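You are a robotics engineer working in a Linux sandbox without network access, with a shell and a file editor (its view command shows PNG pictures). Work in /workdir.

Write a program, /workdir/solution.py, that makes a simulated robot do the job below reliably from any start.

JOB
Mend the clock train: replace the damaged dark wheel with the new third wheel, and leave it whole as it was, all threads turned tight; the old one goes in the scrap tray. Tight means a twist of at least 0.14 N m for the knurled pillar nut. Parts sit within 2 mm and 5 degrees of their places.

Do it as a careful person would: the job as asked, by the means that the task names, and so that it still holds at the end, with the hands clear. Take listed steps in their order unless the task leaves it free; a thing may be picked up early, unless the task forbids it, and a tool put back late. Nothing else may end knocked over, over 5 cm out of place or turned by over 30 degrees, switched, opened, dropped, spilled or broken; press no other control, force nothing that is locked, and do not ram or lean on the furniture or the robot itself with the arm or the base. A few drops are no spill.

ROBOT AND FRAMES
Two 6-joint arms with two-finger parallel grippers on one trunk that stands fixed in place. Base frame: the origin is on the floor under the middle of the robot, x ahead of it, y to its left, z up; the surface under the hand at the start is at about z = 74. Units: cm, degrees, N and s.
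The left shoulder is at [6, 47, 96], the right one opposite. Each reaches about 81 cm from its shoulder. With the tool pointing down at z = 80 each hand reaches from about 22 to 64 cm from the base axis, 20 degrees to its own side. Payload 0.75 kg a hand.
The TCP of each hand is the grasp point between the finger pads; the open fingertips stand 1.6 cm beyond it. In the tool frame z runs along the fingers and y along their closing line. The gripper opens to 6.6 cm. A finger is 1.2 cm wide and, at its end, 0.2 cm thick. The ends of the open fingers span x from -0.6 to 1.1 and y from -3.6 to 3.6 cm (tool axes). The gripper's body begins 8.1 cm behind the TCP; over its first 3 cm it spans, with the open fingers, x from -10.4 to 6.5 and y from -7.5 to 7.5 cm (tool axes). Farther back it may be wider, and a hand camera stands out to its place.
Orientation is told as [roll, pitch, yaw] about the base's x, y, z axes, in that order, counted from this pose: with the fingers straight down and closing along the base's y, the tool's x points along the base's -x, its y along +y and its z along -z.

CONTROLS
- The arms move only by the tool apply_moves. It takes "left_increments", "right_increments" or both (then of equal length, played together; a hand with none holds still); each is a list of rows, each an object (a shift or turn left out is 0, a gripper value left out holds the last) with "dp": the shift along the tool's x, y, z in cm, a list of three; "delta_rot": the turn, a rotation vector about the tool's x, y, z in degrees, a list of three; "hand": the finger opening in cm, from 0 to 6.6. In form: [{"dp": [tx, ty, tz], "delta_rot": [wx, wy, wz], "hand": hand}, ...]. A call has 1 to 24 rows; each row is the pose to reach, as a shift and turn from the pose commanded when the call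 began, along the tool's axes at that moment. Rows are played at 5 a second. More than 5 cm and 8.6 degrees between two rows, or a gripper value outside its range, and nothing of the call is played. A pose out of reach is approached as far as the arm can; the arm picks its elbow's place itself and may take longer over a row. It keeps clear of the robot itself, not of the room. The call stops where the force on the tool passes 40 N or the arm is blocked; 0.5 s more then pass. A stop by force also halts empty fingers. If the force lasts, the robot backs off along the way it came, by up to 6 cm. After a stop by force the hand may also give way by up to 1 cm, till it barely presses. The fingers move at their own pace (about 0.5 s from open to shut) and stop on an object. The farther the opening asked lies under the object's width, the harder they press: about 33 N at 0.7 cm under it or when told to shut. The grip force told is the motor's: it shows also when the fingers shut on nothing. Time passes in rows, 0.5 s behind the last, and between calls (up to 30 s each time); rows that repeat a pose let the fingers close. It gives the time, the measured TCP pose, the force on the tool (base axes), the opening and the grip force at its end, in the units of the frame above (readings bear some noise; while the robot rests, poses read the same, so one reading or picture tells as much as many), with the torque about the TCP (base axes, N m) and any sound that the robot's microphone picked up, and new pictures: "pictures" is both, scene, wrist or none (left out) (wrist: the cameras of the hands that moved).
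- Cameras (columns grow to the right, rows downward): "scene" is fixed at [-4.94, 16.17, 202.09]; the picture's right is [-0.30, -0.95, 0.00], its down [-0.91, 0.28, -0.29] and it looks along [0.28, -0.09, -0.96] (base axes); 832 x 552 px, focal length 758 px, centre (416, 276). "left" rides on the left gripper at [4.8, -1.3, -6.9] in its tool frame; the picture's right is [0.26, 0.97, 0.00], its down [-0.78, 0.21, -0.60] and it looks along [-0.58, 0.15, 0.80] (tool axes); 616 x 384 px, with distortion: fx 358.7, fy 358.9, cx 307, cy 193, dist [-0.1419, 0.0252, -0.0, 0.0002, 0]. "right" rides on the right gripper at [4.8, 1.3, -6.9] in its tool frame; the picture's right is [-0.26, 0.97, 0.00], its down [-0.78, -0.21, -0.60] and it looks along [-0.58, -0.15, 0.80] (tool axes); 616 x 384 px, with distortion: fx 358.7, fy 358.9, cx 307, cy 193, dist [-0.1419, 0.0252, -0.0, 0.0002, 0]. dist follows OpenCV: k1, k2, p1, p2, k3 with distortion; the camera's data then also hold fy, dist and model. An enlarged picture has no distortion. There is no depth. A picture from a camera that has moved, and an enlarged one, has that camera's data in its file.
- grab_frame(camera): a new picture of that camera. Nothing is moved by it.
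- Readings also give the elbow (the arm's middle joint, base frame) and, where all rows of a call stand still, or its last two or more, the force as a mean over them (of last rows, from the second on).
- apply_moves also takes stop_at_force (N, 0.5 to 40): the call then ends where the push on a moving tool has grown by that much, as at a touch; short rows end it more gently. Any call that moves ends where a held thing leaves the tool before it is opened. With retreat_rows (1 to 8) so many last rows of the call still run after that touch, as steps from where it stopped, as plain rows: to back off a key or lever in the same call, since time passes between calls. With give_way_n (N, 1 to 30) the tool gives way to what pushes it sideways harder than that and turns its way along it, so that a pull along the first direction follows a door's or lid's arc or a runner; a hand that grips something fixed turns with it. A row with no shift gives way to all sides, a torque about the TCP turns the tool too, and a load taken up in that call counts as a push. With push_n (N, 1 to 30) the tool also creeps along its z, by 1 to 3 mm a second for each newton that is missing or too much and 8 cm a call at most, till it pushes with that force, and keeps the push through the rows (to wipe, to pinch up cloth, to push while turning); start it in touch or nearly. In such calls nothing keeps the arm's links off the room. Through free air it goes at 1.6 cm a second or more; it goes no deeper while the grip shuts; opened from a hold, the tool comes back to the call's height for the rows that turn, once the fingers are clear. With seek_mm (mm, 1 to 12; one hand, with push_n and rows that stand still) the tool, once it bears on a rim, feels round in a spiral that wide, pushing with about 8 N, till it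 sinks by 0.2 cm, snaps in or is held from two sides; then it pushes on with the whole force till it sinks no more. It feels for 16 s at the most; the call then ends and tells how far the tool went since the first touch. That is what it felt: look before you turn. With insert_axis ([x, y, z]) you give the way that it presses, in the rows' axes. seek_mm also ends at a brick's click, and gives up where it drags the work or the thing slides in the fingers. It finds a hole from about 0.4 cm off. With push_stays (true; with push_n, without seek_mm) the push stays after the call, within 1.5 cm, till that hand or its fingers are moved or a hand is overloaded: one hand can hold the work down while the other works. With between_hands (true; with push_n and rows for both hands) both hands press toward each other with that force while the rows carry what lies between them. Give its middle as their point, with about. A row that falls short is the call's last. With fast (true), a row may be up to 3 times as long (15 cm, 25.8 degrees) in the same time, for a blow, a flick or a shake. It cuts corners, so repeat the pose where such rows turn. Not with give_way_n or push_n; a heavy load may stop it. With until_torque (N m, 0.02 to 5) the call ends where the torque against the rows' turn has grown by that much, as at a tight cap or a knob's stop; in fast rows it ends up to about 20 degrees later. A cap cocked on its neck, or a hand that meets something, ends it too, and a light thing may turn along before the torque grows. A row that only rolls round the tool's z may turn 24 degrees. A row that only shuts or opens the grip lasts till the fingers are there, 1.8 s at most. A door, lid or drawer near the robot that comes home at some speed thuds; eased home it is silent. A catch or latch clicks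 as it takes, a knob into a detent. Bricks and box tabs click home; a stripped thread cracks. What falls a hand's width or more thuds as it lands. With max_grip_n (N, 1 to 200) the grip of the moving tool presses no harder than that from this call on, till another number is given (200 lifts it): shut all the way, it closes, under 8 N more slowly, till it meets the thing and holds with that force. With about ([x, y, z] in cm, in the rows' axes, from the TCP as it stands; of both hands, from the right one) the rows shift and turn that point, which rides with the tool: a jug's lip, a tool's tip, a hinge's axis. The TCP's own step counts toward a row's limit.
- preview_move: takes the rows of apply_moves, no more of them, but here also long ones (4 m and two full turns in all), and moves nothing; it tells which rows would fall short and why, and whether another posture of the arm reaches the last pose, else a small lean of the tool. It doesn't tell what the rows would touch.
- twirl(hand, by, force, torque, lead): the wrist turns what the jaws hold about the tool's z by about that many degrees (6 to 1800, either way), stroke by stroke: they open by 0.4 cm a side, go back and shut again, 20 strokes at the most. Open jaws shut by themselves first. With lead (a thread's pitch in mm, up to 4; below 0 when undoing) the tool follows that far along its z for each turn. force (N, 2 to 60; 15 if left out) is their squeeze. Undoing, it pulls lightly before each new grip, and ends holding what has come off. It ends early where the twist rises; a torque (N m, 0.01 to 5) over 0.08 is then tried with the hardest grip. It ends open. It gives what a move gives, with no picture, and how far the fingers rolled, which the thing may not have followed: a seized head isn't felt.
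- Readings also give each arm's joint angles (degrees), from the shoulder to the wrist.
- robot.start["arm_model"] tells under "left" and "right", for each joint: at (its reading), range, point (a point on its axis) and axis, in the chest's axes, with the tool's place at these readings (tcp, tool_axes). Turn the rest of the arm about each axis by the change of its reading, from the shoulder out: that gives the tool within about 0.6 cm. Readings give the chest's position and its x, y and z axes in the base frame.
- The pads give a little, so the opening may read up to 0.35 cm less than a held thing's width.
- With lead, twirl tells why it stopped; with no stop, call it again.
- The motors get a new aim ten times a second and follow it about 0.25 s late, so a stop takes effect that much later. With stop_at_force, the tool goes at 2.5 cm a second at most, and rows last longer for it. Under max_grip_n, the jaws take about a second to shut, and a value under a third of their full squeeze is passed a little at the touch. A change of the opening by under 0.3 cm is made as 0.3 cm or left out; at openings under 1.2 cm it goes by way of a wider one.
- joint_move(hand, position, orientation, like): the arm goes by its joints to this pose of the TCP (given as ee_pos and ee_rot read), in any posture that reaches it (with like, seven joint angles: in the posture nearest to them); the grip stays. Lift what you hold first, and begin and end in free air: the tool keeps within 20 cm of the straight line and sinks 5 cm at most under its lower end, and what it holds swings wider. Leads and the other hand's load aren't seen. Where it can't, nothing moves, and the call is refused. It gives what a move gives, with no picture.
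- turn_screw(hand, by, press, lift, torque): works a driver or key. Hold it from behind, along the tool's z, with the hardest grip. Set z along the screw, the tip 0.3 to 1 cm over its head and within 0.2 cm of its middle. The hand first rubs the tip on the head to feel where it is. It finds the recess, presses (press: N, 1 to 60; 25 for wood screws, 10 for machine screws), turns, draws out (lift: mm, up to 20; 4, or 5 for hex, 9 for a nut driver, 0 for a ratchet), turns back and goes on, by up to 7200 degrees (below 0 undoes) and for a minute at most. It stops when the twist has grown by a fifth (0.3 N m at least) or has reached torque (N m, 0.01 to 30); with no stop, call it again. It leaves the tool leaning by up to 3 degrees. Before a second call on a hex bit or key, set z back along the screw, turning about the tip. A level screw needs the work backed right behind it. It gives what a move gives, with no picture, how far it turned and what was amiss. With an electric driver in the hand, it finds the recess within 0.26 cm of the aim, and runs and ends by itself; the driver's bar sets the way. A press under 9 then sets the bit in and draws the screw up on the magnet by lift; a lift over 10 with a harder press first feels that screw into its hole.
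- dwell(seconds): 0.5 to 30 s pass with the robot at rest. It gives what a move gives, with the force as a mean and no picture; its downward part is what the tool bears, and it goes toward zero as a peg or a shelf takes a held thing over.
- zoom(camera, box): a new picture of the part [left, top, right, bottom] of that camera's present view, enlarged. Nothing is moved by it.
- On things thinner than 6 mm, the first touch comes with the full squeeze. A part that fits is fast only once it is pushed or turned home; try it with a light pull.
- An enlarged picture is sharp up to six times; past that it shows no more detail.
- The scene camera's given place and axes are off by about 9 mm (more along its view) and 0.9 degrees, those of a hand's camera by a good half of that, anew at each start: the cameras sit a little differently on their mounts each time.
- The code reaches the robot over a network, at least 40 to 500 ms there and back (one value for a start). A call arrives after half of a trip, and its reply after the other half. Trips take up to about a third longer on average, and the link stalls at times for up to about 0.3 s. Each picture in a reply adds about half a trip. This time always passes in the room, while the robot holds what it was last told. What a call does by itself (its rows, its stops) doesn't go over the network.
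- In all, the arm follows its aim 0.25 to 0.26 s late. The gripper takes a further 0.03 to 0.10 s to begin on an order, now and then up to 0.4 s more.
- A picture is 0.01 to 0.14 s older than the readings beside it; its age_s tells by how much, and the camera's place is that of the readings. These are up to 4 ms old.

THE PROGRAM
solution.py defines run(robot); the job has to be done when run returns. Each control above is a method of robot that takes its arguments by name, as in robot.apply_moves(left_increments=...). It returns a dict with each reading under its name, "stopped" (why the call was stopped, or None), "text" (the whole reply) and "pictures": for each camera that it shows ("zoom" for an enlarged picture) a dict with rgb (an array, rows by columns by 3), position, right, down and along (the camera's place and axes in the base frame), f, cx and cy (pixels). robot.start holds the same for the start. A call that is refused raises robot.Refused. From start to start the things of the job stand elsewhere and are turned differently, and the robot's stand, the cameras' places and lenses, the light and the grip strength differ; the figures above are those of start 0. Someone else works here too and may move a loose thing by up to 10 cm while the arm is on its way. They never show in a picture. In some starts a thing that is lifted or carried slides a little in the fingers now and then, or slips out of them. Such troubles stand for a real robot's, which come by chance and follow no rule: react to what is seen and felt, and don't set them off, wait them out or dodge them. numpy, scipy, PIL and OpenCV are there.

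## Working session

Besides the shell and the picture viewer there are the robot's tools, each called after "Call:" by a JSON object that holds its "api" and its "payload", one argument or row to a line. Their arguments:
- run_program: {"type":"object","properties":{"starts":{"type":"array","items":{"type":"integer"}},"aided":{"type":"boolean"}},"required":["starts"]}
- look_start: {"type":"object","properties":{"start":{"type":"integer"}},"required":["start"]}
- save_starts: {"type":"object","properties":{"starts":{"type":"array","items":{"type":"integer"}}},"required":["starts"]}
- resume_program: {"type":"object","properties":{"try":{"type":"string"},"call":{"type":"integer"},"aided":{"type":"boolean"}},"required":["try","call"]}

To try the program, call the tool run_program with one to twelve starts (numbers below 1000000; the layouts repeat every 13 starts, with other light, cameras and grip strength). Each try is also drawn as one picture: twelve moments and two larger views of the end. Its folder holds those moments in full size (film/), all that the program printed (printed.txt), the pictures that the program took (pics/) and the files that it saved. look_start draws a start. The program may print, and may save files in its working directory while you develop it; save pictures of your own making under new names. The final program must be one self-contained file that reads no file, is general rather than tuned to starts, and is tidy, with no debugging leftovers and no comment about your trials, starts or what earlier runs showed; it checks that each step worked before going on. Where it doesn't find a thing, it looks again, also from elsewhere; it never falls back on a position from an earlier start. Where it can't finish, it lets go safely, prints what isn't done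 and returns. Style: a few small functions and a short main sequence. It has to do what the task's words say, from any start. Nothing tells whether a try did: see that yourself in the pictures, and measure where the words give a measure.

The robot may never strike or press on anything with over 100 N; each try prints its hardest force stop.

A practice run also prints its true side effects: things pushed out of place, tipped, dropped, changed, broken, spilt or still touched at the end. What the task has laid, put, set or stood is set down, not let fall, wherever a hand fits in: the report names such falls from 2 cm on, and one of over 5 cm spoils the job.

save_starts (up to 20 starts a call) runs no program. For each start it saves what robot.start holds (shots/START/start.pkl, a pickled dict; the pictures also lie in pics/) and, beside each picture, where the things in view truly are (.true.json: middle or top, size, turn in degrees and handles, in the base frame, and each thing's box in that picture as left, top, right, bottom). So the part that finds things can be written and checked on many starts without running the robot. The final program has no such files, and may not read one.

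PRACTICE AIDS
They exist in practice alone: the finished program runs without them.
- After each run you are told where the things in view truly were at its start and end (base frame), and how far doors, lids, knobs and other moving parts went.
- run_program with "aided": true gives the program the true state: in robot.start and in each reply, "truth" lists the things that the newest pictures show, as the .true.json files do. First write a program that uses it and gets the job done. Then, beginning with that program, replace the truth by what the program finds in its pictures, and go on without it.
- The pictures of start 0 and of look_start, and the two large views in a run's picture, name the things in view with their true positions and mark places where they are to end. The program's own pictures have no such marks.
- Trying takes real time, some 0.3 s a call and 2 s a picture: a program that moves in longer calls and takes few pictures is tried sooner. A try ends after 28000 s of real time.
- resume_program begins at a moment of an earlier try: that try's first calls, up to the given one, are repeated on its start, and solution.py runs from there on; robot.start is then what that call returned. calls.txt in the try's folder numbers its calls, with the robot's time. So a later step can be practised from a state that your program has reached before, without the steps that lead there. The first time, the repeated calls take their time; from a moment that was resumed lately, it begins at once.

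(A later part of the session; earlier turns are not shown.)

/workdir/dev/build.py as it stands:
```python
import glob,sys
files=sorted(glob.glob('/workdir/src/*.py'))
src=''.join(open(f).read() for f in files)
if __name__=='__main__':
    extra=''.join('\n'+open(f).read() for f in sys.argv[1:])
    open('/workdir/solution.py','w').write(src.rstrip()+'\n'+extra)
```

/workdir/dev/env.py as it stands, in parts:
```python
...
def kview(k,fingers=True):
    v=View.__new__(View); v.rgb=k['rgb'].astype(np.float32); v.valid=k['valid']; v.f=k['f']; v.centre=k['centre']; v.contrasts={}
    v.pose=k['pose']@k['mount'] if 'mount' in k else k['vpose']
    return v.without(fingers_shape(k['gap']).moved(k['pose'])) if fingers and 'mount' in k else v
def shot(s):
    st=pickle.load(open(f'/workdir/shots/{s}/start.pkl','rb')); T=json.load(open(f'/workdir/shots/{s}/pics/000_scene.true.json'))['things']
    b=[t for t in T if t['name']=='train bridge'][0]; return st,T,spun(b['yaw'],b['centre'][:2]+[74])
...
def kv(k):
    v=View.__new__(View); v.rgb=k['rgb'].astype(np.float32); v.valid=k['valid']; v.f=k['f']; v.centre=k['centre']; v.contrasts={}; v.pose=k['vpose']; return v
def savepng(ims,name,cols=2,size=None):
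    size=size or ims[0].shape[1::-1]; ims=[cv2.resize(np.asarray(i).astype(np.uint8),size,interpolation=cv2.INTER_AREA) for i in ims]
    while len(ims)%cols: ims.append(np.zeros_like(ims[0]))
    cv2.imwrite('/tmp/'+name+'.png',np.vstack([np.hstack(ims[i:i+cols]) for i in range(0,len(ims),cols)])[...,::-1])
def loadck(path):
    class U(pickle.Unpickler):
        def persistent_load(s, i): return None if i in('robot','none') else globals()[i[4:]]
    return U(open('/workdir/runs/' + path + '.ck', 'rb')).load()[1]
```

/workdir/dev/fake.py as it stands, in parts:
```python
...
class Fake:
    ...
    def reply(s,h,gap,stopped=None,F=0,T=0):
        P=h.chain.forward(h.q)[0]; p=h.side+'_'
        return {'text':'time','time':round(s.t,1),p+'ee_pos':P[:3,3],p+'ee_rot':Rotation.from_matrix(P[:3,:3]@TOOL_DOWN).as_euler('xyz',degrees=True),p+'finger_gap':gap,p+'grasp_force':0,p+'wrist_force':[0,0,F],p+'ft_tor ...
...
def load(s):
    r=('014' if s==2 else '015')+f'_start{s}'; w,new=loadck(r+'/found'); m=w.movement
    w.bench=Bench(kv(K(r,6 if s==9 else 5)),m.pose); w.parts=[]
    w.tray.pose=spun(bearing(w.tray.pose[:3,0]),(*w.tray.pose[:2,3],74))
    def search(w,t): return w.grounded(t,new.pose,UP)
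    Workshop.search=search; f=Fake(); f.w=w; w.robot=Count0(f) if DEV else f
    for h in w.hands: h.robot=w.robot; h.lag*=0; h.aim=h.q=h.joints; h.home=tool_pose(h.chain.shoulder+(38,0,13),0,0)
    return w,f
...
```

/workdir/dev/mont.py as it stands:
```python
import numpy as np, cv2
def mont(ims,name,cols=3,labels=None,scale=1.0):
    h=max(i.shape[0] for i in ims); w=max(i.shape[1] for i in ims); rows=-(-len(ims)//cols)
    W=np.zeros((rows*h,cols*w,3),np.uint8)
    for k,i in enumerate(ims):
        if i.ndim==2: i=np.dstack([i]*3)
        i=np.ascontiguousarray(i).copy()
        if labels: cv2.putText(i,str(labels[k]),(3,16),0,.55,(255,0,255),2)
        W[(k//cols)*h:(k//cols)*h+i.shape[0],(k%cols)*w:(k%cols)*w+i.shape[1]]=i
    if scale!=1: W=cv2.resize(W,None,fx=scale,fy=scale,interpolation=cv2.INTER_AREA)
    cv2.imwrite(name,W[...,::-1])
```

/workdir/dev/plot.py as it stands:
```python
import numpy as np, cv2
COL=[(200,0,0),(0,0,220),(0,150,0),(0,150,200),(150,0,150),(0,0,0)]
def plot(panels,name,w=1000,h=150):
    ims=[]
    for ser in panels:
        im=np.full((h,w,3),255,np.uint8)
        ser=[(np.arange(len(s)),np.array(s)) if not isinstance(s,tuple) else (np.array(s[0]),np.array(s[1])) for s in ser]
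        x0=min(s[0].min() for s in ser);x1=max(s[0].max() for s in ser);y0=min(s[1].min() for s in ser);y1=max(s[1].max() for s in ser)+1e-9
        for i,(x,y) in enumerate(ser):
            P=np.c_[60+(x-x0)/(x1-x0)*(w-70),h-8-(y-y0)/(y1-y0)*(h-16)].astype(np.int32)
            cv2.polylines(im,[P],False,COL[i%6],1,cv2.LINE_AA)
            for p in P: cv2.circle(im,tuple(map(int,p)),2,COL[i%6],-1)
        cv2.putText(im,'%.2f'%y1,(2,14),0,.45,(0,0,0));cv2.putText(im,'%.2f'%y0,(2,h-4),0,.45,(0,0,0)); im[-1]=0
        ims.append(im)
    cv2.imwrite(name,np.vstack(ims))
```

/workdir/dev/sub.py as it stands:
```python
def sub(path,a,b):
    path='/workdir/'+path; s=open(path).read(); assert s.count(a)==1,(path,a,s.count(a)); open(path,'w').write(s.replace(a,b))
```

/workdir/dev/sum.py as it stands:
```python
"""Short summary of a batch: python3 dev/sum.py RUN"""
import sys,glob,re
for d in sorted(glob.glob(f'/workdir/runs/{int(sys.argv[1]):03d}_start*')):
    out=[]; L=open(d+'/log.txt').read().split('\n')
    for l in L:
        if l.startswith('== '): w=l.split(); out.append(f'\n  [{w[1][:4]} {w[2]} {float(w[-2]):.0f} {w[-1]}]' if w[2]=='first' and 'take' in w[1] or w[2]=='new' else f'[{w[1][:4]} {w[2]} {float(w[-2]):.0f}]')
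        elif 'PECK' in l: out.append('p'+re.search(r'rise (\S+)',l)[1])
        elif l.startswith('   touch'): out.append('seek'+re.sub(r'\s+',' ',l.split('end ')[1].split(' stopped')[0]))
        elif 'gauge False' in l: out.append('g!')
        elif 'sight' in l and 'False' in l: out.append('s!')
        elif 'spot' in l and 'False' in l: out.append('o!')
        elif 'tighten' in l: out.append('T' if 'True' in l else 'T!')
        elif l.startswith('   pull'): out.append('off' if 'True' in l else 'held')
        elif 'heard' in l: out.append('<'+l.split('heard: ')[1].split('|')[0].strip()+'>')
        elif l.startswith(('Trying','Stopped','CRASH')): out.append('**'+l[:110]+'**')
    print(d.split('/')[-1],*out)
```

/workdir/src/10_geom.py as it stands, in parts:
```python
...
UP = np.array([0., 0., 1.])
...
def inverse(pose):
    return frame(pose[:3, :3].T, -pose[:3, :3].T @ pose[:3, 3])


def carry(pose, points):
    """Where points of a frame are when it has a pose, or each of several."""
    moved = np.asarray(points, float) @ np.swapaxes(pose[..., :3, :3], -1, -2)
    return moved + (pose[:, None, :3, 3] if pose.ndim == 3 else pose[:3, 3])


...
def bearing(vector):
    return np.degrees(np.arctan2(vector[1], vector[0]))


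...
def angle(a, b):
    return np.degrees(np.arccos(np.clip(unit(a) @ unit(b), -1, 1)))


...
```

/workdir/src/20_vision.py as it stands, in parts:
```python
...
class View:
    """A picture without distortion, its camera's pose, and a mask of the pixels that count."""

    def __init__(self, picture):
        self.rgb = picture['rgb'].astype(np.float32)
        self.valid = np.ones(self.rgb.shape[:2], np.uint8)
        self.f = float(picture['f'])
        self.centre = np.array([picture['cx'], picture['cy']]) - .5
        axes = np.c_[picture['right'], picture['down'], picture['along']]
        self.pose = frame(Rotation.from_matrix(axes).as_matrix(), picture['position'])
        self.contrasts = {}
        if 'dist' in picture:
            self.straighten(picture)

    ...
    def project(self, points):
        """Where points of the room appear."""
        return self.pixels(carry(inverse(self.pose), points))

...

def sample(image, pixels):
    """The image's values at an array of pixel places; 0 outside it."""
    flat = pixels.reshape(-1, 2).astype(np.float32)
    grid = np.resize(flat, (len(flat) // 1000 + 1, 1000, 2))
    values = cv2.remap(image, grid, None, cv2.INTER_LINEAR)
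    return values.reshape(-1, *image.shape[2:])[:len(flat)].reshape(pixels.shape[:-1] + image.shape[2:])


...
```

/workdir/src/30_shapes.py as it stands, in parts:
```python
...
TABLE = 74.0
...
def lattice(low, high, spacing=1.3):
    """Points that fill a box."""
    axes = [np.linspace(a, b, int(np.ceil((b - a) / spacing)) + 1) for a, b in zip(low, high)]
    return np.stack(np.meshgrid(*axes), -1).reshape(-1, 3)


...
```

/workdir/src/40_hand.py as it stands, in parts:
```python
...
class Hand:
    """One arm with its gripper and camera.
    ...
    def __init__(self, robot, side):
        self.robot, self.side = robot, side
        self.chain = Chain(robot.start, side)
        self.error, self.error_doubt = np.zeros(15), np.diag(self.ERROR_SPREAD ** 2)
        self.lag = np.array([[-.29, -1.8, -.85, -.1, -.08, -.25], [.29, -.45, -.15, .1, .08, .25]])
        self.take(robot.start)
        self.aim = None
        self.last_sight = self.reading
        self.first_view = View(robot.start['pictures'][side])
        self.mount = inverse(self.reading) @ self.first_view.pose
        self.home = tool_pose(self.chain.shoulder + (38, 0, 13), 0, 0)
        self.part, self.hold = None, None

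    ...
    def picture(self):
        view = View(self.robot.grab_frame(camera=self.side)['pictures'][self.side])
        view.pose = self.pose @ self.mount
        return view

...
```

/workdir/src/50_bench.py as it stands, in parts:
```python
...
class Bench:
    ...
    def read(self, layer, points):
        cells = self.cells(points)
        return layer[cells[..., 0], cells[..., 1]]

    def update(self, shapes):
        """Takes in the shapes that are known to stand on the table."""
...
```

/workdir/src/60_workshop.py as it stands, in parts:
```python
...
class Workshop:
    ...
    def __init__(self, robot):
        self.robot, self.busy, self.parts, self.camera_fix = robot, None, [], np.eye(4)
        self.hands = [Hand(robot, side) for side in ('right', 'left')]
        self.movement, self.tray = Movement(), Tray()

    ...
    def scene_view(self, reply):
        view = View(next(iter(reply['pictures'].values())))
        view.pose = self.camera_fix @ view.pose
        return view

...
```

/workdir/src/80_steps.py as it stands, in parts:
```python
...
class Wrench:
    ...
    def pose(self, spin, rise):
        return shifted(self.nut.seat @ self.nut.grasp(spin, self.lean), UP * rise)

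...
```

```bash
cd /workdir && cat dev/fake.py && python3 dev/sum.py 24 && for s in 14 15 16 20 21; do echo "== $s"; grep -h "spot k.*escape" runs/024_start$s/log.txt | head -8; done
```

```text
"""Offline run of the whole program on a kinematic fake robot (no pictures)."""
exec(open('/workdir/dev/env.py').read())
import traceback,os
DEV=[a for a in sys.argv[1:] if not a.isdigit()]; sys.argv=[a for a in sys.argv if a not in DEV]
if DEV:
    os.chdir('/tmp'); exec(open('/workdir/dev/t_common.py').read()+open('/workdir/dev/'+DEV[0]+'.py').read()); keep=lambda *a,**k:0; checkpoint=lambda *a:None; Count0=Count; Count=lambda r:r.w.robot
class Fake:
    class Refused(Exception): pass
    def __init__(s): s.t=0; s.n=0; s.start={'time':0}
    def grab_frame(s,camera): return {'text':'time'}
    def reply(s,h,gap,stopped=None,F=0,T=0):
        P=h.chain.forward(h.q)[0]; p=h.side+'_'
        return {'text':'time','time':round(s.t,1),p+'ee_pos':P[:3,3],p+'ee_rot':Rotation.from_matrix(P[:3,:3]@TOOL_DOWN).as_euler('xyz',degrees=True),p+'finger_gap':gap,p+'grasp_force':0,p+'wrist_force':[0,0,F],p+'ft_torque':[0,0,T],p+'joint angles':np.insert(h.q,2,0),'stopped':stopped}
    def joint_move(s,hand,position,orientation,like):
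        h=[h for h in s.w.hands if h.side==hand][0]; s.t+=1; s.n+=1; T=h.torque[2]
        h.q=h.chain.solve(frame(Rotation.from_euler('xyz',orientation,degrees=True).as_matrix()@TOOL_DOWN,position),h.joints); return s.reply(h,h.gap)
    def apply_moves(s,left_increments=None,right_increments=None,fast=False,until_torque=None,push_n=None,seek_mm=None,insert_axis=None):
        if seek_mm:
            h=s.w.busy; P=h.pose@h.hold; h.q=h.joints_for(shifted(h.pose,h.part.seat[:3,3]+UP*.6-P[:3,3]),h.joints); s.t+=10; h.part.u=6.1
            return s.reply(h,h.gap,'sank')
        rows=left_increments or right_increments; h=[h for h in s.w.hands if h.side==('left' if left_increments else 'right')][0]
        A=h.chain.forward(h.aim)[0]; q=h.aim; s.t+=.2*len(rows)+.7; s.n+=1; prev=np.eye(4); y0=yaw_of(h.pose); dy=0
        for r in rows:
            S=frame(turn(r['delta_rot']),r['dp']); d=difference(S,prev); prev=S
            assert np.linalg.norm(d[:3])<(15 if fast else 5) and np.linalg.norm(d[3:])<(25.8 if fast else 8.6),d
            q=h.chain.solve(A@S,q); assert q is not None
            y1=yaw_of(h.pose_at(q)); dy+=wrap(y1-y0); y0=y1
        h.q=q; gap=rows[-1].get('hand',h.gap); tip=carry(h.pose_at(q),FINGERTIP); T=0; stop=None
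        if 'hand' in rows[-1]:
            near=min(s.w.parts,key=lambda p:np.linalg.norm(p.middle(p.pose)-tip)+9*(p.name=='new wheel' and s.w.parts[4].fitted)) if s.w.parts else None
            nuts=[p for p in s.w.parts[:2] if np.linalg.norm(p.middle(p.seat)-tip)<2]
            if nuts and nuts[0].fitted or nuts and h.part is None: near=nuts[0]
            gap=max(gap,near.width-.07) if near else gap
            if nuts and gap<2.2:
                n=nuts[0]; n.u=min(max(getattr(n,'u',0)+dy/360,0),6.1)
                if n.u==0 and dy<0: T=.31; stop='torque' if until_torque else None
        elif h.part is None and 2<gap<2.2:
            n=[p for p in s.w.parts[:2] if np.linalg.norm(p.middle(p.seat)-tip)<3]
            if n and n[0].u<6.1: h.q=h.joints
        F=0
        if h.part and h.part.name!='x':
            P=h.pose_at(q)@h.hold; low=carry(P,h.part.feet)[:,2].min()
            if low<74.0: F=6
            if isinstance(h.part,Nut) and not h.part.fitted and np.linalg.norm((P-h.part.seat)[:2,3])<1:
                top=1.0 if np.linalg.norm((P-h.part.seat)[:2,3])>.1 else .65; r=P[2,3]-h.part.seat[2,3]
                if r<top: F=6; h.q=h.joints_for(shifted(h.pose_at(q),UP*(top-r)),q)
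        return s.reply(h,gap,stop,F,T)
Hand.picture=lambda h: type('V',(),dict(share=lambda *a:1))(); Hand.sight=lambda *a:True; Hand.gauge=lambda *a:True; Hand.unhidden=lambda h,v:v; Hand.note_lag=lambda *a:None
Workshop.spot=lambda w,v,t,p,r:t.pose; Workshop.review=lambda w:w.park(); Workshop.survey=lambda w:None
def load(s):
    r=('014' if s==2 else '015')+f'_start{s}'; w,new=loadck(r+'/found'); m=w.movement
    w.bench=Bench(kv(K(r,6 if s==9 else 5)),m.pose); w.parts=[]
    w.tray.pose=spun(bearing(w.tray.pose[:3,0]),(*w.tray.pose[:2,3],74))
    def search(w,t): return w.grounded(t,new.pose,UP)
    Workshop.search=search; f=Fake(); f.w=w; w.robot=Count0(f) if DEV else f
    for h in w.hands: h.robot=w.robot; h.lag*=0; h.aim=h.q=h.joints; h.home=tool_pose(h.chain.shoulder+(38,0,13),0,0)
    return w,f
W=Workshop; P0=persist
def persist(w,step,p):
    t=f.t; P0(w,step,p); out.append(f'{w.busy.side[0] if w.busy else "-"}{f.t-t:.0f}')
for s in [int(a) for a in sys.argv[1:]] or range(13):
    Workshop=W; w,f=load(s); Workshop=lambda r:w; out=[]; t=time.time()
    try: run(f)
    except Exception: traceback.print_exc(limit=-4)
    print(s,'sim %.0f calls %d cpu %.0f'%(f.t,f.n,time.time()-t),*out,flush=True)
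024_start13 
  [take first 26 12:25] off [take second 120] off [take train 216] [take escape 249] [scra damaged 282] 
  [fit new 316 12:37] g! p0.74 g! p-0.01 [fit escape 394] g! g! p0.04 [fit train 433] p-0.04 [fit second 473] seek[0.01 0.01 0.59] dt 11.2 held T [fit first 593] seek[ 0.01 -0.03 0.47] dt 18.5 held T! T
024_start14 
  [take first 27 12:26] off [take second 127] off [take train 227] [take escape 257] s! s! [scra damaged 282] 
  [fit new 318 12:38] g! p0.27 [fit escape 356] s! o! s! s! **Stopped: the escape wheel could not be picked up. Not done: fit the escape wheel, fit the train bridge, fit th**
024_start15 
  [take first 28 12:25] s! off g! [take second 218] off [take train 315] [take escape 340] s! [scra damaged 369] o! o! 
  [fit new 400 12:42] s! s! s! g! p0.20 [fit escape 485] o! o! o! o! o! o! o! o! o! o! o! o! o! o! o! o! o! o! o! o! **Stopped: the escape wheel is nowhere to be seen. Not done: fit the escape wheel, fit the train bridge, fit the**
024_start16 
  [take first 29 12:26] s! held held held off [take second 209] off [take train 304] [take escape 332] g! s! [scra damaged 356] s! o! 
  [fit new 389 12:42] s! s! g! p0.81 g! p-0.01 [fit escape 453] s! o! s! s! o! s! s! **Stopped: the escape wheel could not be picked up. Not done: fit the escape wheel, fit the train bridge, fit th**
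024_start18 
  [take first 33 12:26] **Stopped: the first pillar nut cannot be taken from where it is. Not done: take out the first pillar nut, take **
024_start19 
  [take first 30 12:26] off [take second 133] off [take train 245] [take escape 281] s! [scra damaged 312] 
  [fit new 352 12:39] g! p0.16 [fit escape 395] s! s! s! g! p0.02 [fit train 432] p0.07 [fit second 481] seek[-0.03 -0.03 0.43] dt 18.9 held T [fit first 618] seek[-0.05 0.01 0.44] dt 18.8 held T
024_start20 
  [take first 27 12:25] off [take second 168] off [take train 260] [take escape 284] [scra damaged 310] o! o! o! o! o! o! o! o! o! o! 
  [fit new 360 12:40] g! p0.21 [fit escape 404] o! o! o! o! o! o! o! o! o! o! o! o! o! o! o! o! o! o! o! o! **Stopped: the escape wheel is nowhere to be seen. Not done: fit the escape wheel, fit the train bridge, fit the**
024_start21 
  [take first 25 12:25] held off [take second 156] off [take train 241] [take escape 264] [scra damaged 291] o! o! o! o! o! o! o! o! o! o! o! 
  [fit new 340 12:39] s! s! g! p0.17 [fit escape 402] o! o! o! o! o! **Stopped: the escape wheel could not be picked up. Not done: fit the escape wheel, fit the train bridge, fit th**
024_start22 o! o! 
  [take first 28 12:25] s! held off g! g! [take second 179] off [take train 268] [take escape 294] g! s! [scra damaged 320] 
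  [fit new 349 12:39] g! p0.17 [fit escape 392] s! s! g! p0.03 [fit train 426] p0.04 [fit second 463] seek[-0.02 0.01 0.35] dt 18.5 held T! T! T! T! **Stopped: the second pillar nut does not turn tight. Not done: fit the second pillar nut, fit the first pillar **
024_start23 
  [take first 27 12:25] s! off [take second 203] off [take train 298] [take escape 324] g! s! [scra damaged 348] 
  [fit new 380 12:41] **Stopped: there is no place to lay the new wheel. Not done: fit the new wheel, fit the escape wheel, fit the tr**
024_start24 
  [take first 28 12:25] off [take second 127] off [take train 230] **Stopped: there is no place to lay the train bridge. Not done: take out the train bridge, take out the escape w**
024_start25 
  [take first 29 12:25] off [take second 129] off [take train 240] [take escape 276] [scra damaged 306] 
  [fit new 344 12:38] g! p0.80 g! p0.02 [fit escape 457] s! g! p0.15 [fit train 503] p-0.03 [fit second 546] seek[-0.04 -0.06 0.5 ] dt 19.0 held T [fit first 691] seek[-0.12 -0.07 0.71] dt 18.7 held T
== 14
  spot k25 escape wheel True [49.35 27.35 75.84] az -62 tilt 122 sup 0.73 n 100 cpu 0.4
  spot k35 escape wheel False [49.69 25.64 75.06] az 98 tilt 75 sup 0.35 n 54 cpu 0.4
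  spot k36 escape wheel True [49.77 27.55 75.01] az -90 tilt 74 sup 0.77 n 106 cpu 0.5
  spot k38 escape wheel True [49.52 27.41 75.07] az -91 tilt 74 sup 0.79 n 100 cpu 0.4
  spot k42 escape wheel True [49.86  9.19 75.02] az 73 tilt 73 sup 0.77 n 117 cpu 0.4
  spot k44 escape wheel True [49.95  9.03 75.1 ] az 72 tilt 71 sup 0.66 n 106 cpu 0.4
  spot k48 escape wheel True [49.39 16.88 75.22] az 94 tilt 73 sup 0.82 n 132 cpu 0.4
  spot k50 escape wheel True [49.45 16.79 75.05] az 92 tilt 72 sup 0.65 n 103 cpu 0.4
== 15
  spot k26 escape wheel False [ 28.96 -13.69  76.4 ] az 36 tilt 58 sup 0.45 n 59 cpu 0.4
  spot k27 escape wheel False [42.88  8.69 76.01] az -119 tilt 127 sup 0.13 n 17 cpu 0.3
  spot k28 escape wheel True [ 30.31 -13.62  74.96] az -167 tilt 61 sup 0.51 n 56 cpu 0.4
  spot k42 escape wheel False [ 28.27 -14.45  75.62] az 32 tilt 58 sup 0.43 n 73 cpu 0.3
  spot k43 escape wheel False [ 31.9  -16.65  75.23] az -140 tilt 71 sup 0.27 n 31 cpu 0.3
  spot k44 escape wheel False [ 28.99 -13.67  76.38] az 36 tilt 56 sup 0.44 n 58 cpu 0.4
  spot k45 escape wheel False [40.01  5.96 75.22] az 44 tilt 71 sup 0.18 n 19 cpu 0.3
  spot k46 escape wheel False [46.52 12.24 75.26] az -140 tilt 71 sup 0.21 n 28 cpu 0.4
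== 16
  spot k26 escape wheel False [ 23.99 -11.49  76.52] az -140 tilt 52 sup 0.17 n 22 cpu 0.4
  spot k27 escape wheel True [ 22.18 -12.2   75.07] az 101 tilt 74 sup 0.74 n 99 cpu 0.4
  spot k39 escape wheel False [ 22.05 -11.84  75.37] az 101 tilt 65 sup 0.45 n 86 cpu 0.3
  spot k40 escape wheel True [ 22.18 -12.2   75.06] az 101 tilt 74 sup 0.74 n 99 cpu 0.3
  spot k42 escape wheel True [ 22.11 -11.94  75.27] az 101 tilt 66 sup 0.54 n 85 cpu 0.4
  spot k44 escape wheel False [ 22.12 -11.93  75.33] az 102 tilt 66 sup 0.50 n 95 cpu 0.4
  spot k45 escape wheel True [ 22.18 -12.2   75.07] az 101 tilt 74 sup 0.74 n 100 cpu 0.3
  spot k47 escape wheel True [ 22.12 -11.99  75.31] az 101 tilt 66 sup 0.53 n 85 cpu 0.4
== 20
  spot k26 escape wheel False [ 33.13 -15.67  75.2 ] az -99 tilt 73 sup 0.46 n 53 cpu 0.4
  spot k27 escape wheel False [ 33.09 -15.66  75.22] az -99 tilt 73 sup 0.47 n 54 cpu 0.4
  spot k28 escape wheel False [ 60.66 -26.15  75.19] az 58 tilt 72 sup 0.25 n 29 cpu 0.4
  spot k29 escape wheel False [ 66.08 -24.48  77.06] az 107 tilt 31 sup 0.28 n 35 cpu 0.3
  spot k30 escape wheel False [ 64.39 -22.59  75.29] az 58 tilt 73 sup 0.28 n 32 cpu 0.3
  spot k31 escape wheel False [ 58.53 -29.41  76.98] az -97 tilt 34 sup 0.22 n 29 cpu 0.4
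  spot k32 escape wheel False [ 64.46 -22.56  75.22] az 59 tilt 71 sup 0.26 n 29 cpu 0.4
  spot k33 escape wheel False [ 54.66 -35.13  75.96] az 121 tilt 128 sup 0.22 n 26 cpu 0.3
== 21
  spot k36 escape wheel False [40.51 -6.63 75.93] az -137 tilt 124 sup 0.35 n 46 cpu 0.4
  spot k37 escape wheel True [40.53 -6.66 75.82] az -137 tilt 126 sup 0.61 n 81 cpu 0.4
  spot k53 escape wheel False [43.73 -7.58 75.9 ] az -103 tilt 128 sup 0.24 n 25 cpu 0.3
  spot k54 escape wheel True [40.54 -6.67 75.8 ] az -137 tilt 125 sup 0.63 n 83 cpu 0.4
  spot k56 escape wheel False [40.67 -7.04 75.28] az -157 tilt 71 sup 0.80 n 24 cpu 0.4
  spot k57 escape wheel True [40.53 -6.66 75.8 ] az -137 tilt 125 sup 0.60 n 81 cpu 0.4
  spot k59 escape wheel False [43.78 -7.6  75.86] az -102 tilt 129 sup 0.24 n 25 cpu 0.4
  spot k60 escape wheel True [40.53 -6.66 75.82] az -137 tilt 126 sup 0.63 n 84 cpu 0.4
```

```bash
cd /workdir && cat > dev/wset.py <<'EOF'
"""Test set of recorded wheel sightings with truth (exec after env)."""
def wheel_cases(runs=('024',)):
    out=[]
    for d in sorted(sum([glob.glob(f'/workdir/runs/{r}_start*') for r in runs],[])):
        cks=sorted(glob.glob(d+'/*.ck'))
        if not cks: continue
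        w=loadck(cks[0][14:-3]); s=int(d.split('start')[1])
        st,T,M=shot(s if s<26 else s%13); W=w.movement.pose@inverse(M)
        for f in sorted(glob.glob(d+'/k*_spot.pkl')):
            k=pickle.load(open(f,'rb'))
            if 'wheel' not in k['name']: continue
            nm={'new':'third','damaged':'damaged','escape':'escape'}[k['name'].split()[0]]
            t=[t for t in k['truth'] if nm in t['name'] and 'centre' in t and (nm!='third' or 'damaged' not in t['name'])]
            k.update(file=f[14:],W=W,t=t[0] if t else None,w=w,hand=k['vpose'][2,3]<150)
            out.append(k)
    return out
EOF
cat > /tmp/a.py <<'EOF'
exec(open('/workdir/dev/env.py').read()); exec(open('/workdir/dev/wset.py').read())
C=wheel_cases(); print(len(C)); print(C[0]['t'])
for k in C:
    if k['t'] is None: continue
    c=carry(k['W'],k['t']['centre']); d=np.linalg.norm((c-k['place'])[:2])
    if d<4.5: print(k['file'][4:-9],k['name'][:3],'H' if k['hand'] else 'S','d %.1f'%d,c,k['t']['yaw'],k['t']['tilt'],'| fit',carry(k['fitpose'],UP*3.3),'%.0f %.0f'%(bearing(k['fitpose'][:3,2]),angle(k['fitpose'][:3,2],UP)))
EOF
python3 /tmp/a.py | grep -v " new " | head -70
```

```text
146
{'name': 'third wheel', 'centre': [30.8, 16.9, 75.7], 'size': [4.4, 4.4, 6.6], 'yaw': 88.0, 'tilt': 60, 'foot_top_z': [71.5, 80.0]}
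start13/k025 esc S d 0.4 [48.22 12.18 75.2 ] 29.0 71 | fit [48.29 12.33 75.23] 89 73
start13/k026 dam S d 0.0 [ 35.6 -16.3  76.1] -146.0 60 | fit [ 35.76 -16.39  75.79] -16 60
start13/k041 esc H d 0.1 [48.22 12.18 75.2 ] 29.0 71 | fit [48.29 12.29 74.97] 90 73
start14/k025 esc S d 0.0 [49.5  27.48 75.2 ] -152.0 71 | fit [49.35 27.35 75.84] -62 122
start14/k026 dam S d 0.2 [ 35.89 -15.85  76.1 ] -116.0 60 | fit [ 36.13 -15.94  75.65] 15 60
start14/k035 esc H d 0.3 [49.5  27.48 75.2 ] -152.0 71 | fit [49.69 25.64 75.06] 98 75
start14/k036 esc S d 0.3 [49.5  27.48 75.2 ] -152.0 71 | fit [49.77 27.55 75.01] -90 74
start14/k038 esc H d 0.1 [49.5  27.48 75.2 ] -152.0 71 | fit [49.52 27.41 75.07] -91 74
start14/k042 esc H d 0.5 [49.84  9.08 75.2 ] 11.0 71 | fit [49.86  9.19 75.02] 73 73
start14/k044 esc H d 0.2 [49.84  9.08 75.2 ] 11.0 71 | fit [49.95  9.03 75.1 ] 72 71
start14/k048 esc H d 0.3 [49.32 16.78 75.2 ] 32.0 71 | fit [49.39 16.88 75.22] 94 73
start14/k050 esc H d 0.2 [49.32 16.78 75.2 ] 32.0 71 | fit [49.45 16.79 75.05] 92 72
start14/k054 esc H d 0.2 [47.84  6.37 75.2 ] 33.0 71 | fit [47.9   6.42 75.12] 95 73
start14/k056 esc H d 0.1 [47.84  6.37 75.2 ] 33.0 71 | fit [47.89  6.39 75.11] 95 73
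start15/k026 esc S d 0.1 [ 28.43 -14.38  75.2 ] -150.0 71 | fit [ 28.96 -13.69  76.4 ] 36 58
start15/k028 esc S d 4.2 [ 28.43 -14.38  75.2 ] -150.0 71 | fit [ 30.31 -13.62  74.96] -167 61
start15/k029 dam S d 0.1 [ 36.44 -21.68  76.1 ] -180.0 60 | fit [ 36.6  -21.81  75.72] -1 61
start15/k042 esc H d 2.1 [ 28.43 -14.38  75.2 ] -150.0 71 | fit [ 28.27 -14.45  75.62] 32 58
start15/k043 esc S d 4.1 [ 28.43 -14.38  75.2 ] -150.0 71 | fit [ 31.9  -16.65  75.23] -140 71
start15/k044 esc S d 1.3 [ 28.43 -14.38  75.2 ] -150.0 71 | fit [ 28.99 -13.67  76.38] 36 56
start15/k050 esc H d 0.4 [ 28.43 -14.38  75.2 ] -150.0 71 | fit [ 28.64 -14.4   75.21] 25 69
start16/k026 esc S d 3.3 [ 22.25 -12.29  75.2 ] 137.0 70 | fit [ 23.99 -11.49  76.52] -140 52
start16/k027 esc S d 0.2 [ 22.25 -12.29  75.2 ] 137.0 70 | fit [ 22.18 -12.2   75.07] 101 74
start16/k028 dam S d 0.1 [ 33.03 -22.11  76.1 ] -178.0 60 | fit [ 33.2  -22.22  75.83] 3 61
start16/k039 esc H d 0.1 [ 22.25 -12.29  75.2 ] 137.0 70 | fit [ 22.05 -11.84  75.37] 101 65
start16/k040 esc S d 0.2 [ 22.25 -12.29  75.2 ] 137.0 70 | fit [ 22.18 -12.2   75.06] 101 74
start16/k042 esc H d 0.1 [ 22.25 -12.29  75.2 ] 137.0 70 | fit [ 22.11 -11.94  75.27] 101 66
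start16/k044 esc H d 0.2 [ 22.25 -12.29  75.2 ] 137.0 70 | fit [ 22.12 -11.93  75.33] 102 66
start16/k045 esc S d 0.2 [ 22.25 -12.29  75.2 ] 137.0 70 | fit [ 22.18 -12.2   75.07] 101 74
start16/k047 esc H d 0.1 [ 22.25 -12.29  75.2 ] 137.0 70 | fit [ 22.12 -11.99  75.31] 101 66
start16/k049 esc H d 0.2 [ 22.25 -12.29  75.2 ] 137.0 70 | fit [ 22.22 -12.08  75.32] 101 72
start19/k025 esc S d 0.3 [ 22.27 -16.25  75.2 ] 0.0 71 | fit [ 22.26 -16.09  75.16] 61 73
start19/k026 dam S d 0.1 [ 34.17 -16.01  76.1 ] -116.0 60 | fit [ 34.18 -15.93  76.29] 15 60
start19/k035 esc H d 0.2 [ 22.27 -16.25  75.2 ] 0.0 71 | fit [ 22.27 -16.29  75.03] 60 73
start20/k026 esc S d 0.2 [ 33.03 -17.73  75.2 ] -90.0 71 | fit [ 33.13 -15.67  75.2 ] -99 73
start20/k027 esc S d 2.0 [ 33.03 -17.73  75.2 ] -90.0 71 | fit [ 33.09 -15.66  75.22] -99 73
start20/k036 esc H d 2.8 [ 33.03 -17.73  75.2 ] -90.0 71 | fit [ 32.94 -17.97  74.87] 91 70
start20/k037 dam S d 0.3 [ 38.24 -27.48  76.1 ] -167.0 60 | fit [ 38.21 -27.44  76.37] 12 61
start20/k046 esc H d 0.3 [ 33.03 -17.73  75.2 ] -90.0 71 | fit [ 33.05 -17.61  75.09] 89 73
start20/k048 esc H d 0.2 [ 33.03 -17.73  75.2 ] -90.0 71 | fit [ 33.18 -16.47  75.1 ] -100 67
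start20/k049 esc S d 2.0 [ 33.03 -17.73  75.2 ] -90.0 71 | fit [ 33.11 -15.67  75.2 ] -99 73
start20/k056 esc H d 0.1 [ 33.03 -17.73  75.2 ] -90.0 71 | fit [ 33.38 -17.55  75.17] 89 71
start20/k057 esc H d 3.1 [ 33.03 -17.73  75.2 ] -90.0 71 | fit [ 32.9  -18.36  76.  ] 65 122
start20/k058 esc H d 1.9 [ 33.03 -17.73  75.2 ] -90.0 71 | fit [ 32.88 -17.86  75.06] 87 73
start21/k036 esc S d 0.5 [40.88 -6.68 75.2 ] 30.0 71 | fit [40.51 -6.63 75.93] -137 124
start21/k037 esc S d 0.4 [40.88 -6.68 75.2 ] 30.0 71 | fit [40.53 -6.66 75.82] -137 126
start21/k038 dam S d 0.2 [ 31.09 -25.24  76.1 ] -89.0 60 | fit [ 31.09 -25.18  75.7 ] 91 63
start21/k053 esc H d 0.4 [40.88 -6.68 75.2 ] 30.0 71 | fit [43.73 -7.58 75.9 ] -103 128
start21/k054 esc S d 0.4 [40.88 -6.68 75.2 ] 30.0 71 | fit [40.54 -6.67 75.8 ] -137 125
start21/k056 esc H d 0.4 [40.88 -6.68 75.2 ] 30.0 71 | fit [40.67 -7.04 75.28] -157 71
start21/k057 esc S d 0.4 [40.88 -6.68 75.2 ] 30.0 71 | fit [40.53 -6.66 75.8 ] -137 125
start21/k059 esc H d 0.4 [40.88 -6.68 75.2 ] 30.0 71 | fit [43.78 -7.6  75.86] -102 129
start21/k060 esc S d 0.4 [40.88 -6.68 75.2 ] 30.0 71 | fit [40.53 -6.66 75.82] -137 126
start21/k062 esc H d 0.4 [40.88 -6.68 75.2 ] 30.0 71 | fit [40.81 -6.84 75.17] -148 73
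start21/k063 esc S d 0.4 [40.88 -6.68 75.2 ] 30.0 71 | fit [40.52 -6.65 75.83] -137 125
start21/k065 esc H d 0.4 [40.88 -6.68 75.2 ] 30.0 71 | fit [40.83 -7.09 75.17] -159 70
start21/k066 esc S d 0.4 [40.88 -6.68 75.2 ] 30.0 71 | fit [40.52 -6.66 75.81] -137 125
start22/k028 esc S d 0.1 [ 25.43 -16.12  75.2 ] -149.0 71 | fit [ 25.47 -15.95  74.97] 31 74
start22/k029 dam S d 0.5 [ 35.43 -29.54  76.1 ] 140.0 60 | fit [ 35.39 -29.6   76.37] -40 59
start22/k038 esc H d 0.3 [ 25.43 -16.12  75.2 ] -149.0 71 | fit [ 25.46 -15.93  74.95] 31 73
start23/k026 esc S d 0.1 [ 28.56 -13.08  75.2 ] -153.0 71 | fit [ 28.59 -13.12  75.34] 26 73
start23/k027 dam S d 0.1 [ 35.   -21.83  76.1 ] -89.0 60 | fit [ 35.1  -21.81  75.8 ] 90 62
start25/k025 esc S d 0.4 [46.71 -5.83 75.2 ] 27.0 71 | fit [46.79 -5.75 75.06] 86 72
start25/k026 dam S d 0.2 [ 33.83 -16.92  76.1 ] -115.0 60 | fit [ 34.09 -17.28  75.76] 13 62
start25/k051 esc H d 0.2 [46.71 -5.83 75.2 ] 27.0 71 | fit [46.8  -5.74 75.09] 87 74
```

```bash
cd /workdir && cat > /tmp/a.py <<'EOF'
exec(open('/workdir/dev/env.py').read()); exec(open('/workdir/dev/wset.py').read())
C={k['file'][4:-9]:k for k in wheel_cases()}
ims=[]
for n in 'start13/k025 start14/k025 start15/k026 start16/k027 start20/k026 start21/k036 start14/k035 start15/k042 start16/k039 start20/k048 start21/k053 start21/k062'.split():
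    k=C[n]; v=kv(k); c=carry(k['W'],k['t']['centre']); p=v.project(c); r=4.5*v.f/carry(inverse(v.pose),c)[2]
    im=cv2.getRectSubPix((v.rgb*(.5+.5*v.valid[...,None])).astype(np.uint8),(int(2*r),int(2*r)),tuple(p.tolist())); im=cv2.resize(im,(300,300),interpolation=cv2.INTER_CUBIC)
    cv2.putText(im,n[5:]+' %d'%(2*r),(3,14),0,.5,(255,255,0)); ims.append(im)
savepng(ims,'a',cols=4)
EOF
python3 /tmp/a.py
```

```text
(no output)
```

View /tmp/a.png

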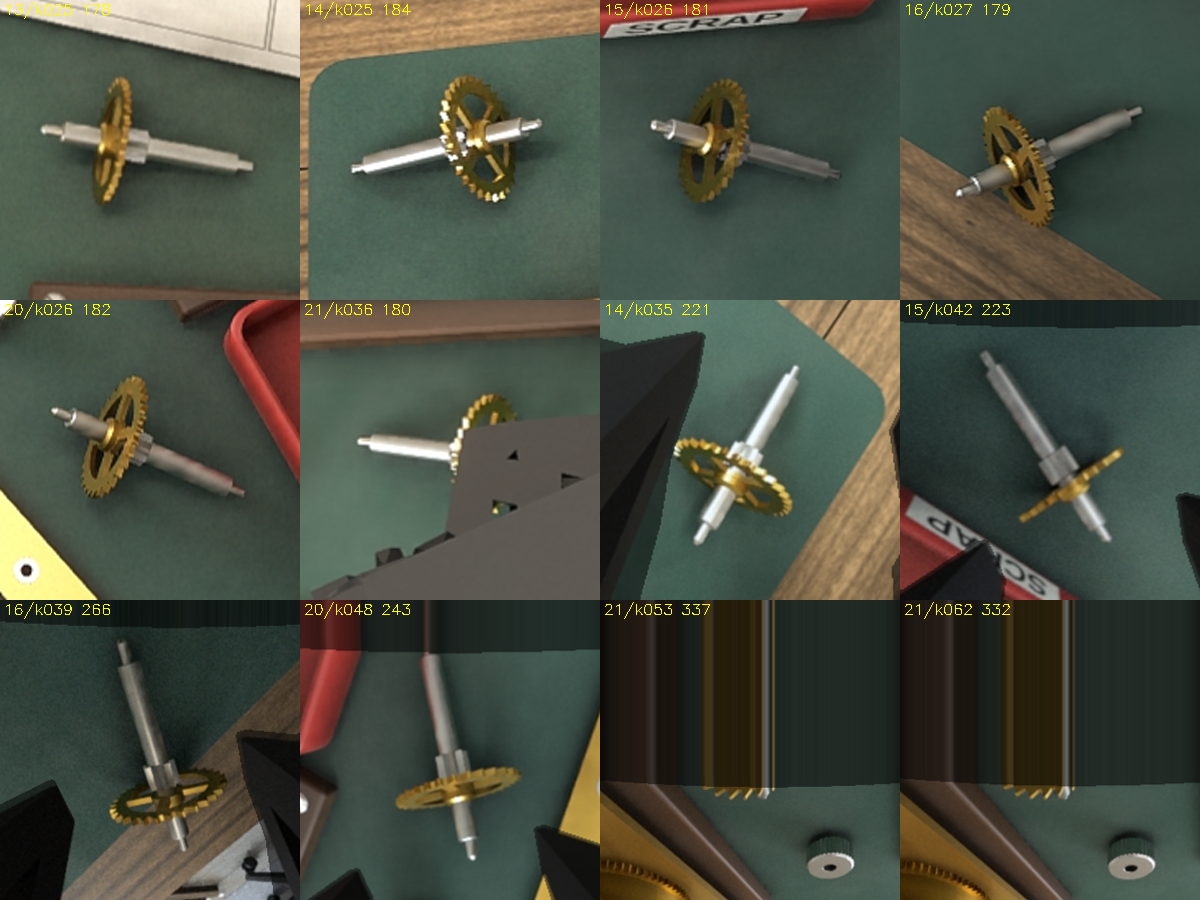

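```bash
cd /workdir && cat > /tmp/a.py <<'EOF'
exec(open('/workdir/dev/env.py').read())
import os
def chroma(c): l=np.log(np.asarray(c)+4); return np.array([l[0]-l[1]-.03,l[1]-l[2]-.04])
ring=np.array([(x,y,0) for x in np.arange(-13.5,13.6,1.5) for y in np.arange(-7.5,7.6,1.5) if abs(x)>13 or abs(y)>7])
R=[]
for s in sorted(int(d) for d in os.listdir('/workdir/shots')):
    st,T,M=shot(s); v=View(st['pictures']['scene'])
    c=sample(v.rgb,v.project(carry(M,ring))); m=np.median(c,0)
    rgb=v.rgb.reshape(-1,3); l=np.log(rgb+4); t=np.hypot(l[:,0]-l[:,1]-.03,l[:,1]-l[:,2]-.04)
    pap=np.median(rgb[(t<.3)&(rgb.min(1)>150)],0) if ((t<.3)&(rgb.min(1)>150)).sum()>200 else np.full(3,np.nan)
    share=np.mean(np.linalg.norm(chroma(c.T).T-chroma(m),axis=1)<.08)
    R.append(np.r_[s,chroma(m),m[1],chroma(pap),share])
R=np.array(R); print(np.nanmean(R,0),np.nanstd(R,0),np.nanmin(R,0),np.nanmax(R,0),sep='\n')
print('paper after',np.nanstd(R[:,4:6]-R[:,1:3],0), 'corr',np.corrcoef(R[~np.isnan(R[:,4])][:,[1,2,4,5]].T)[[0,1],[2,3]])
print(R[np.argsort(-R[:,1])[:6]])
for d in sorted(glob.glob('/workdir/runs/024_start*')):
    o=[]
    for f in sorted(glob.glob(d+'/k00*_look.pkl'))[:2]:
        k=pickle.load(open(f,'rb')); v=kview(k); P=np.array([c for m,c in k['solids'] if m=='wood'][0]); 
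        cks=glob.glob(d+'/*.ck')
        if not cks: continue
        M=loadck(cks[0][14:-3]).movement.pose; px=v.project(carry(M,ring)); ok=sample(v.valid,px)>0; c=sample(v.rgb,px)[ok]; m=np.median(c,0)
        o+=[k['side'][0],chroma(m),'%.0f n%d %.2f'%(m[1],ok.sum(),np.mean(np.linalg.norm(chroma(c.T).T-chroma(m),axis=1)<.08))]
    print(d[-2:],*o)
EOF
python3 /tmp/a.py
```

```text
[83.64 -0.18  0.11 66.39 -0.    0.    0.58]
[54.21  0.08  0.04  8.28  0.03  0.04  0.28]
[ 0.   -0.27  0.03 50.98 -0.08 -0.09  0.  ]
[146.     0.15   0.3   96.97   0.14   0.1    0.98]
paper after [0.07 0.05] corr [0.51 0.19]
[[ 18.     0.15   0.19  60.03   0.14   0.1    0.29]
 [  7.     0.14   0.08  53.05  -0.01   0.01   0.12]
 [108.    -0.01   0.11  62.21   0.02   0.03   0.02]
 [124.    -0.01   0.18  56.24   0.1    0.06   0.04]
 [ 15.    -0.02   0.14  66.05  -0.04  -0.08   0.23]
 [ 17.    -0.03   0.05  57.05   0.01   0.02   0.14]]
13 l [-0.18  0.15] 75 n48 0.96 r [-0.23  0.14] 78 n44 0.95
14 l [-0.28  0.08] 79 n48 0.94 r [-0.22  0.19] 80 n48 0.92
15 l [-0.19  0.12] 69 n51 0.71 r [-0.26  0.08] 81 n41 0.95
16 l [-0.24  0.17] 81 n50 0.70 r [-0.26  0.11] 77 n49 0.90
18
19 l [-0.25  0.13] 82 n50 0.92 r [-0.21  0.13] 69 n39 0.90
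20 l [-0.18  0.06] 74 n46 0.00 r [-0.26  0.09] 78 n41 0.76
21 l [-0.28  0.11] 84 n48 0.27 r [-0.22  0.12] 79 n45 0.89
22 l [-0.07  0.16] 68 n48 0.00 r [-0.16  0.14] 71 n50 0.64
23 l [-0.22  0.14] 59 n52 0.56 r [-0.21  0.11] 64 n47 0.85
24 l [-0.23  0.15] 80 n48 0.81 r [-0.3  0.1] 85 n46 0.85
25 l [-0.3  0.1] 84 n51 0.94 r [-0.27  0.12] 72 n46 0.93
```

```bash
cd /workdir && cat > /tmp/a.py <<'EOF'
exec(open('/workdir/dev/env.py').read())
import os
def chroma(c): l=np.log(np.asarray(c)+4); return np.stack([l[...,0]-l[...,1]-.03,l[...,1]-l[...,2]-.04],-1)
def matcol(c):
    c=c[c[:,1]>35]; ch=chroma(c); low=np.percentile(ch[:,0],5); sel=ch[:,0]<low+.12; return np.median(c[sel],0),sel.mean()
area=lattice((22,-30,74),(62,30,74),.7)
R=[]
for s in sorted(int(d) for d in os.listdir('/workdir/shots')):
    st,T,M=shot(s); v=View(st['pictures']['scene'])
    m,share=matcol(sample(cv2.blur(v.rgb,(3,3)),v.project(area)))
    rgb=v.rgb.reshape(-1,3); l=np.log(rgb+4); t=np.hypot(l[:,0]-l[:,1]-.03,l[:,1]-l[:,2]-.04)
    ok=(t<.3)&(rgb.min(1)>150)&(rgb.max(1)<250); pap=np.median(rgb[ok],0) if ok.sum()>200 else np.full(3,np.nan)
    R.append(np.r_[s,chroma(m),m[1],chroma(pap),share])
R=np.array(R); print(np.nanmean(R,0),np.nanstd(R,0),np.nanmin(R,0),np.nanmax(R,0),sep='\n')
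print('paper after',np.nanstd(R[:,4:6]-R[:,1:3],0), 'corr',np.corrcoef(R[~np.isnan(R[:,4])][:,[1,2,4,5]].T)[[0,1],[2,3]])
print(R[np.argsort(-R[:,1])[:5]]); print(R[np.argsort(R[:,1])[:3]])
for d in sorted(glob.glob('/workdir/runs/024_start*')):
    o=[]
    for f in sorted(glob.glob(d+'/k00*_look.pkl'))[:2]:
        k=pickle.load(open(f,'rb')); v=kview(k); m,sh=matcol(cv2.blur(v.rgb,(3,3))[v.valid>0][::7]); o+=[k['side'][0],chroma(m),'%.0f %.2f'%(m[1],sh)]
    f=sorted(glob.glob(d+'/pics/*scene.png'))[1]; st,_,_=shot(13); v=View(st['pictures']['scene']); im=cv2.imread(f)[...,::-1].astype(np.float32)
    m,sh=matcol(sample(cv2.blur(im,(3,3)),v.project(area)))
    print(d[-2:],*o,'S',chroma(m),'%.0f %.2f'%(m[1],sh))
EOF
python3 /tmp/a.py
```

```text
[83.64 -0.25  0.1  73.85 -0.    0.    0.33]
[54.21  0.03  0.03  8.34  0.03  0.04  0.05]
[ 0.   -0.32  0.03 56.23 -0.09 -0.09  0.24]
[146.    -0.08   0.2  104.04   0.14   0.1    0.44]
paper after [0.02 0.03] corr [0.87 0.72]
[[ 18.    -0.08   0.2   76.41   0.14   0.1    0.24]
 [124.    -0.15   0.14  65.69   0.1    0.06   0.33]
 [  9.    -0.21   0.13  78.75   0.06   0.06   0.33]
 [  6.    -0.21   0.13  56.23   0.03   0.03   0.42]
 [ 23.    -0.21   0.1   80.03   0.01  -0.03   0.35]]
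[[126.    -0.32   0.03  89.53  -0.09  -0.09   0.27]
 [137.    -0.31   0.07  75.62  -0.07  -0.06   0.35]
 [115.    -0.3    0.11  70.7   -0.04   0.01   0.35]]
13 l [-0.19  0.14] 74 0.40 r [-0.25  0.12] 76 0.37 S [-0.22  0.14] 89 0.42
14 l [-0.3   0.09] 84 0.42 r [-0.23  0.17] 80 0.42 S [-0.25  0.11] 82 0.27
15 l [-0.23  0.09] 71 0.35 r [-0.3   0.06] 89 0.33 S [-0.26  0.08] 89 0.28
16 l [-0.27  0.11] 83 0.34 r [-0.27  0.1 ] 78 0.38 S [-0.26  0.1 ] 74 0.30
18 l [-0.26  0.11] 71 0.42 r [-0.25  0.12] 80 0.45 S [-0.07  0.21] 87 0.26
19 l [-0.25  0.11] 83 0.45 r [-0.22  0.12] 69 0.37 S [-0.27  0.1 ] 70 0.23
20 l [-0.33  0.04] 84 0.32 r [-0.3   0.07] 85 0.35 S [-0.24  0.11] 87 0.25
21 l [-0.37  0.03] 90 0.32 r [-0.27  0.07] 83 0.36 S [-0.23  0.11] 79 0.21
22 l [-0.21  0.12] 74 0.30 r [-0.21  0.13] 73 0.36 S [-0.24  0.11] 89 0.34
23 l [-0.27  0.1 ] 58 0.27 r [-0.23  0.09] 64 0.38 S [-0.22  0.11] 84 0.27
24 l [-0.24  0.13] 79 0.41 r [-0.33  0.09] 87 0.43 S [-0.28  0.11] 83 0.41
25 l [-0.3   0.09] 83 0.41 r [-0.29  0.12] 73 0.43 S [-0.24  0.12] 69 0.08
```

```bash
cd /workdir && cat > /tmp/e.py <<'EOF'
exec(open('dev/sub.py').read())
sub('src/20_vision.py','''    def __init__(self, picture):
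        self.rgb = picture['rgb'].astype(np.float32)
''','''    def __init__(self, picture, gains=1):
        self.rgb = (picture['rgb'] * gains).astype(np.float32)
''')
sub('src/20_vision.py','''def sample(image, pixels):''','''def white_balance(picture):
    """The colour gains that give the cutting mat, which is the greenest thing on the table, its usual tint."""
    view = View(picture)
    pixels = view.project(lattice((22, -30, TABLE), (62, 30, TABLE), .7))
    colours = sample(cv2.blur(view.rgb, (3, 3)), pixels)
    colours = colours[(colours[:, 1] > 35) & (sample(view.valid, pixels) > 0)]
    if len(colours) < 100:
        return 1
    warmth = colours[:, 0] / colours[:, 1]
    mat = np.median(colours[warmth < 1.13 * np.percentile(warmth, 5)], 0)
    return np.clip(np.array([.79, 1, .86]) * mat[1] / mat, .8, 1.25)


def sample(image, pixels):''')
sub('src/40_hand.py','''        self.first_view = View(robot.start['pictures'][side])
''','''        self.gains = white_balance(robot.start['pictures'][side])
        self.first_view = View(robot.start['pictures'][side], self.gains)
''')
sub('src/40_hand.py',"['pictures'][self.side])\n        view.pose","['pictures'][self.side], self.gains)\n        view.pose")
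sub('src/60_workshop.py','''        self.hands = [Hand(robot, side) for side in ('right', 'left')]
''','''        self.gains = white_balance(robot.start['pictures']['scene'])
        self.hands = [Hand(robot, side) for side in ('right', 'left')]
''')
sub('src/60_workshop.py',"View(next(iter(reply['pictures'].values())))","View(next(iter(reply['pictures'].values())), self.gains)")
EOF
python3 /tmp/e.py && cat > /tmp/a.py <<'EOF'
exec(open('/workdir/dev/env.py').read())
import os
G=[]
for s in sorted(int(d) for d in os.listdir('/workdir/shots')):
    st,T,M=shot(s); g=[white_balance(st['pictures'][c])*np.ones(3) for c in ('scene','left','right')]; G.append(np.r_[s,np.array(g)[:,[0,2]].ravel()])
G=np.array(G); print(G.mean(0),G.std(0),G.min(0),G.max(0),sep='\n'); print(G[13:26])
EOF
python3 /tmp/a.py
```

```text
[83.64  1.    1.    1.    1.    1.    1.01]
[54.21  0.03  0.03  0.04  0.03  0.05  0.03]
[0.   0.83 0.93 0.91 0.92 0.8  0.95]
[146.     1.08   1.11   1.14   1.07   1.13   1.15]
[[13.    0.97  1.03  0.93  1.05  1.01  1.01]
 [14.    0.99  1.    1.05  0.98  0.98  1.07]
 [15.    0.99  0.98  0.99  0.99  1.04  0.95]
 [16.    1.01  0.98  1.01  1.    1.02  1.  ]
 [17.    1.    1.    0.97  1.05  0.95  1.04]
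 [18.    0.83  1.11  1.01  1.01  1.01  1.02]
 [19.    1.02  0.99  0.99  1.01  0.98  1.02]
 [20.    0.99  1.    1.08  0.93  1.03  0.95]
 [21.    0.99  0.99  1.13  0.93  0.99  1.01]
 [22.    0.98  1.    0.96  1.02  0.95  1.03]
 [23.    0.96  1.    1.02  0.99  0.98  0.99]
 [24.    1.03  1.    0.98  1.03  1.09  0.98]
 [25.    0.99  1.01  1.07  0.99  1.04  1.02]]
```

```bash
cd /workdir && cat > /tmp/a.py <<'EOF'
exec(open('/workdir/dev/env.py').read())
import os
ims=[]
for s in sorted(int(d) for d in os.listdir('/workdir/shots')):
    st,T,M=shot(s)
    for c in ('left','right'):
        g=white_balance(st['pictures'][c])*np.ones(3)
        if g[0]<.9 or g[0]>1.125 or g[2]>1.1: print(s,c,g); ims+=[View(st['pictures'][c]).rgb,View(st['pictures'][c],g).rgb.clip(0,255)]
savepng(ims[:12],'a',cols=4,size=(300,186))
EOF
python3 /tmp/a.py
```

```text
21 left [1.13 1.   0.93]
103 right [1.13 1.   0.98]
105 left [1.14 1.   0.92]
108 right [0.8  1.   1.15]
139 right [0.85 1.   1.12]
```

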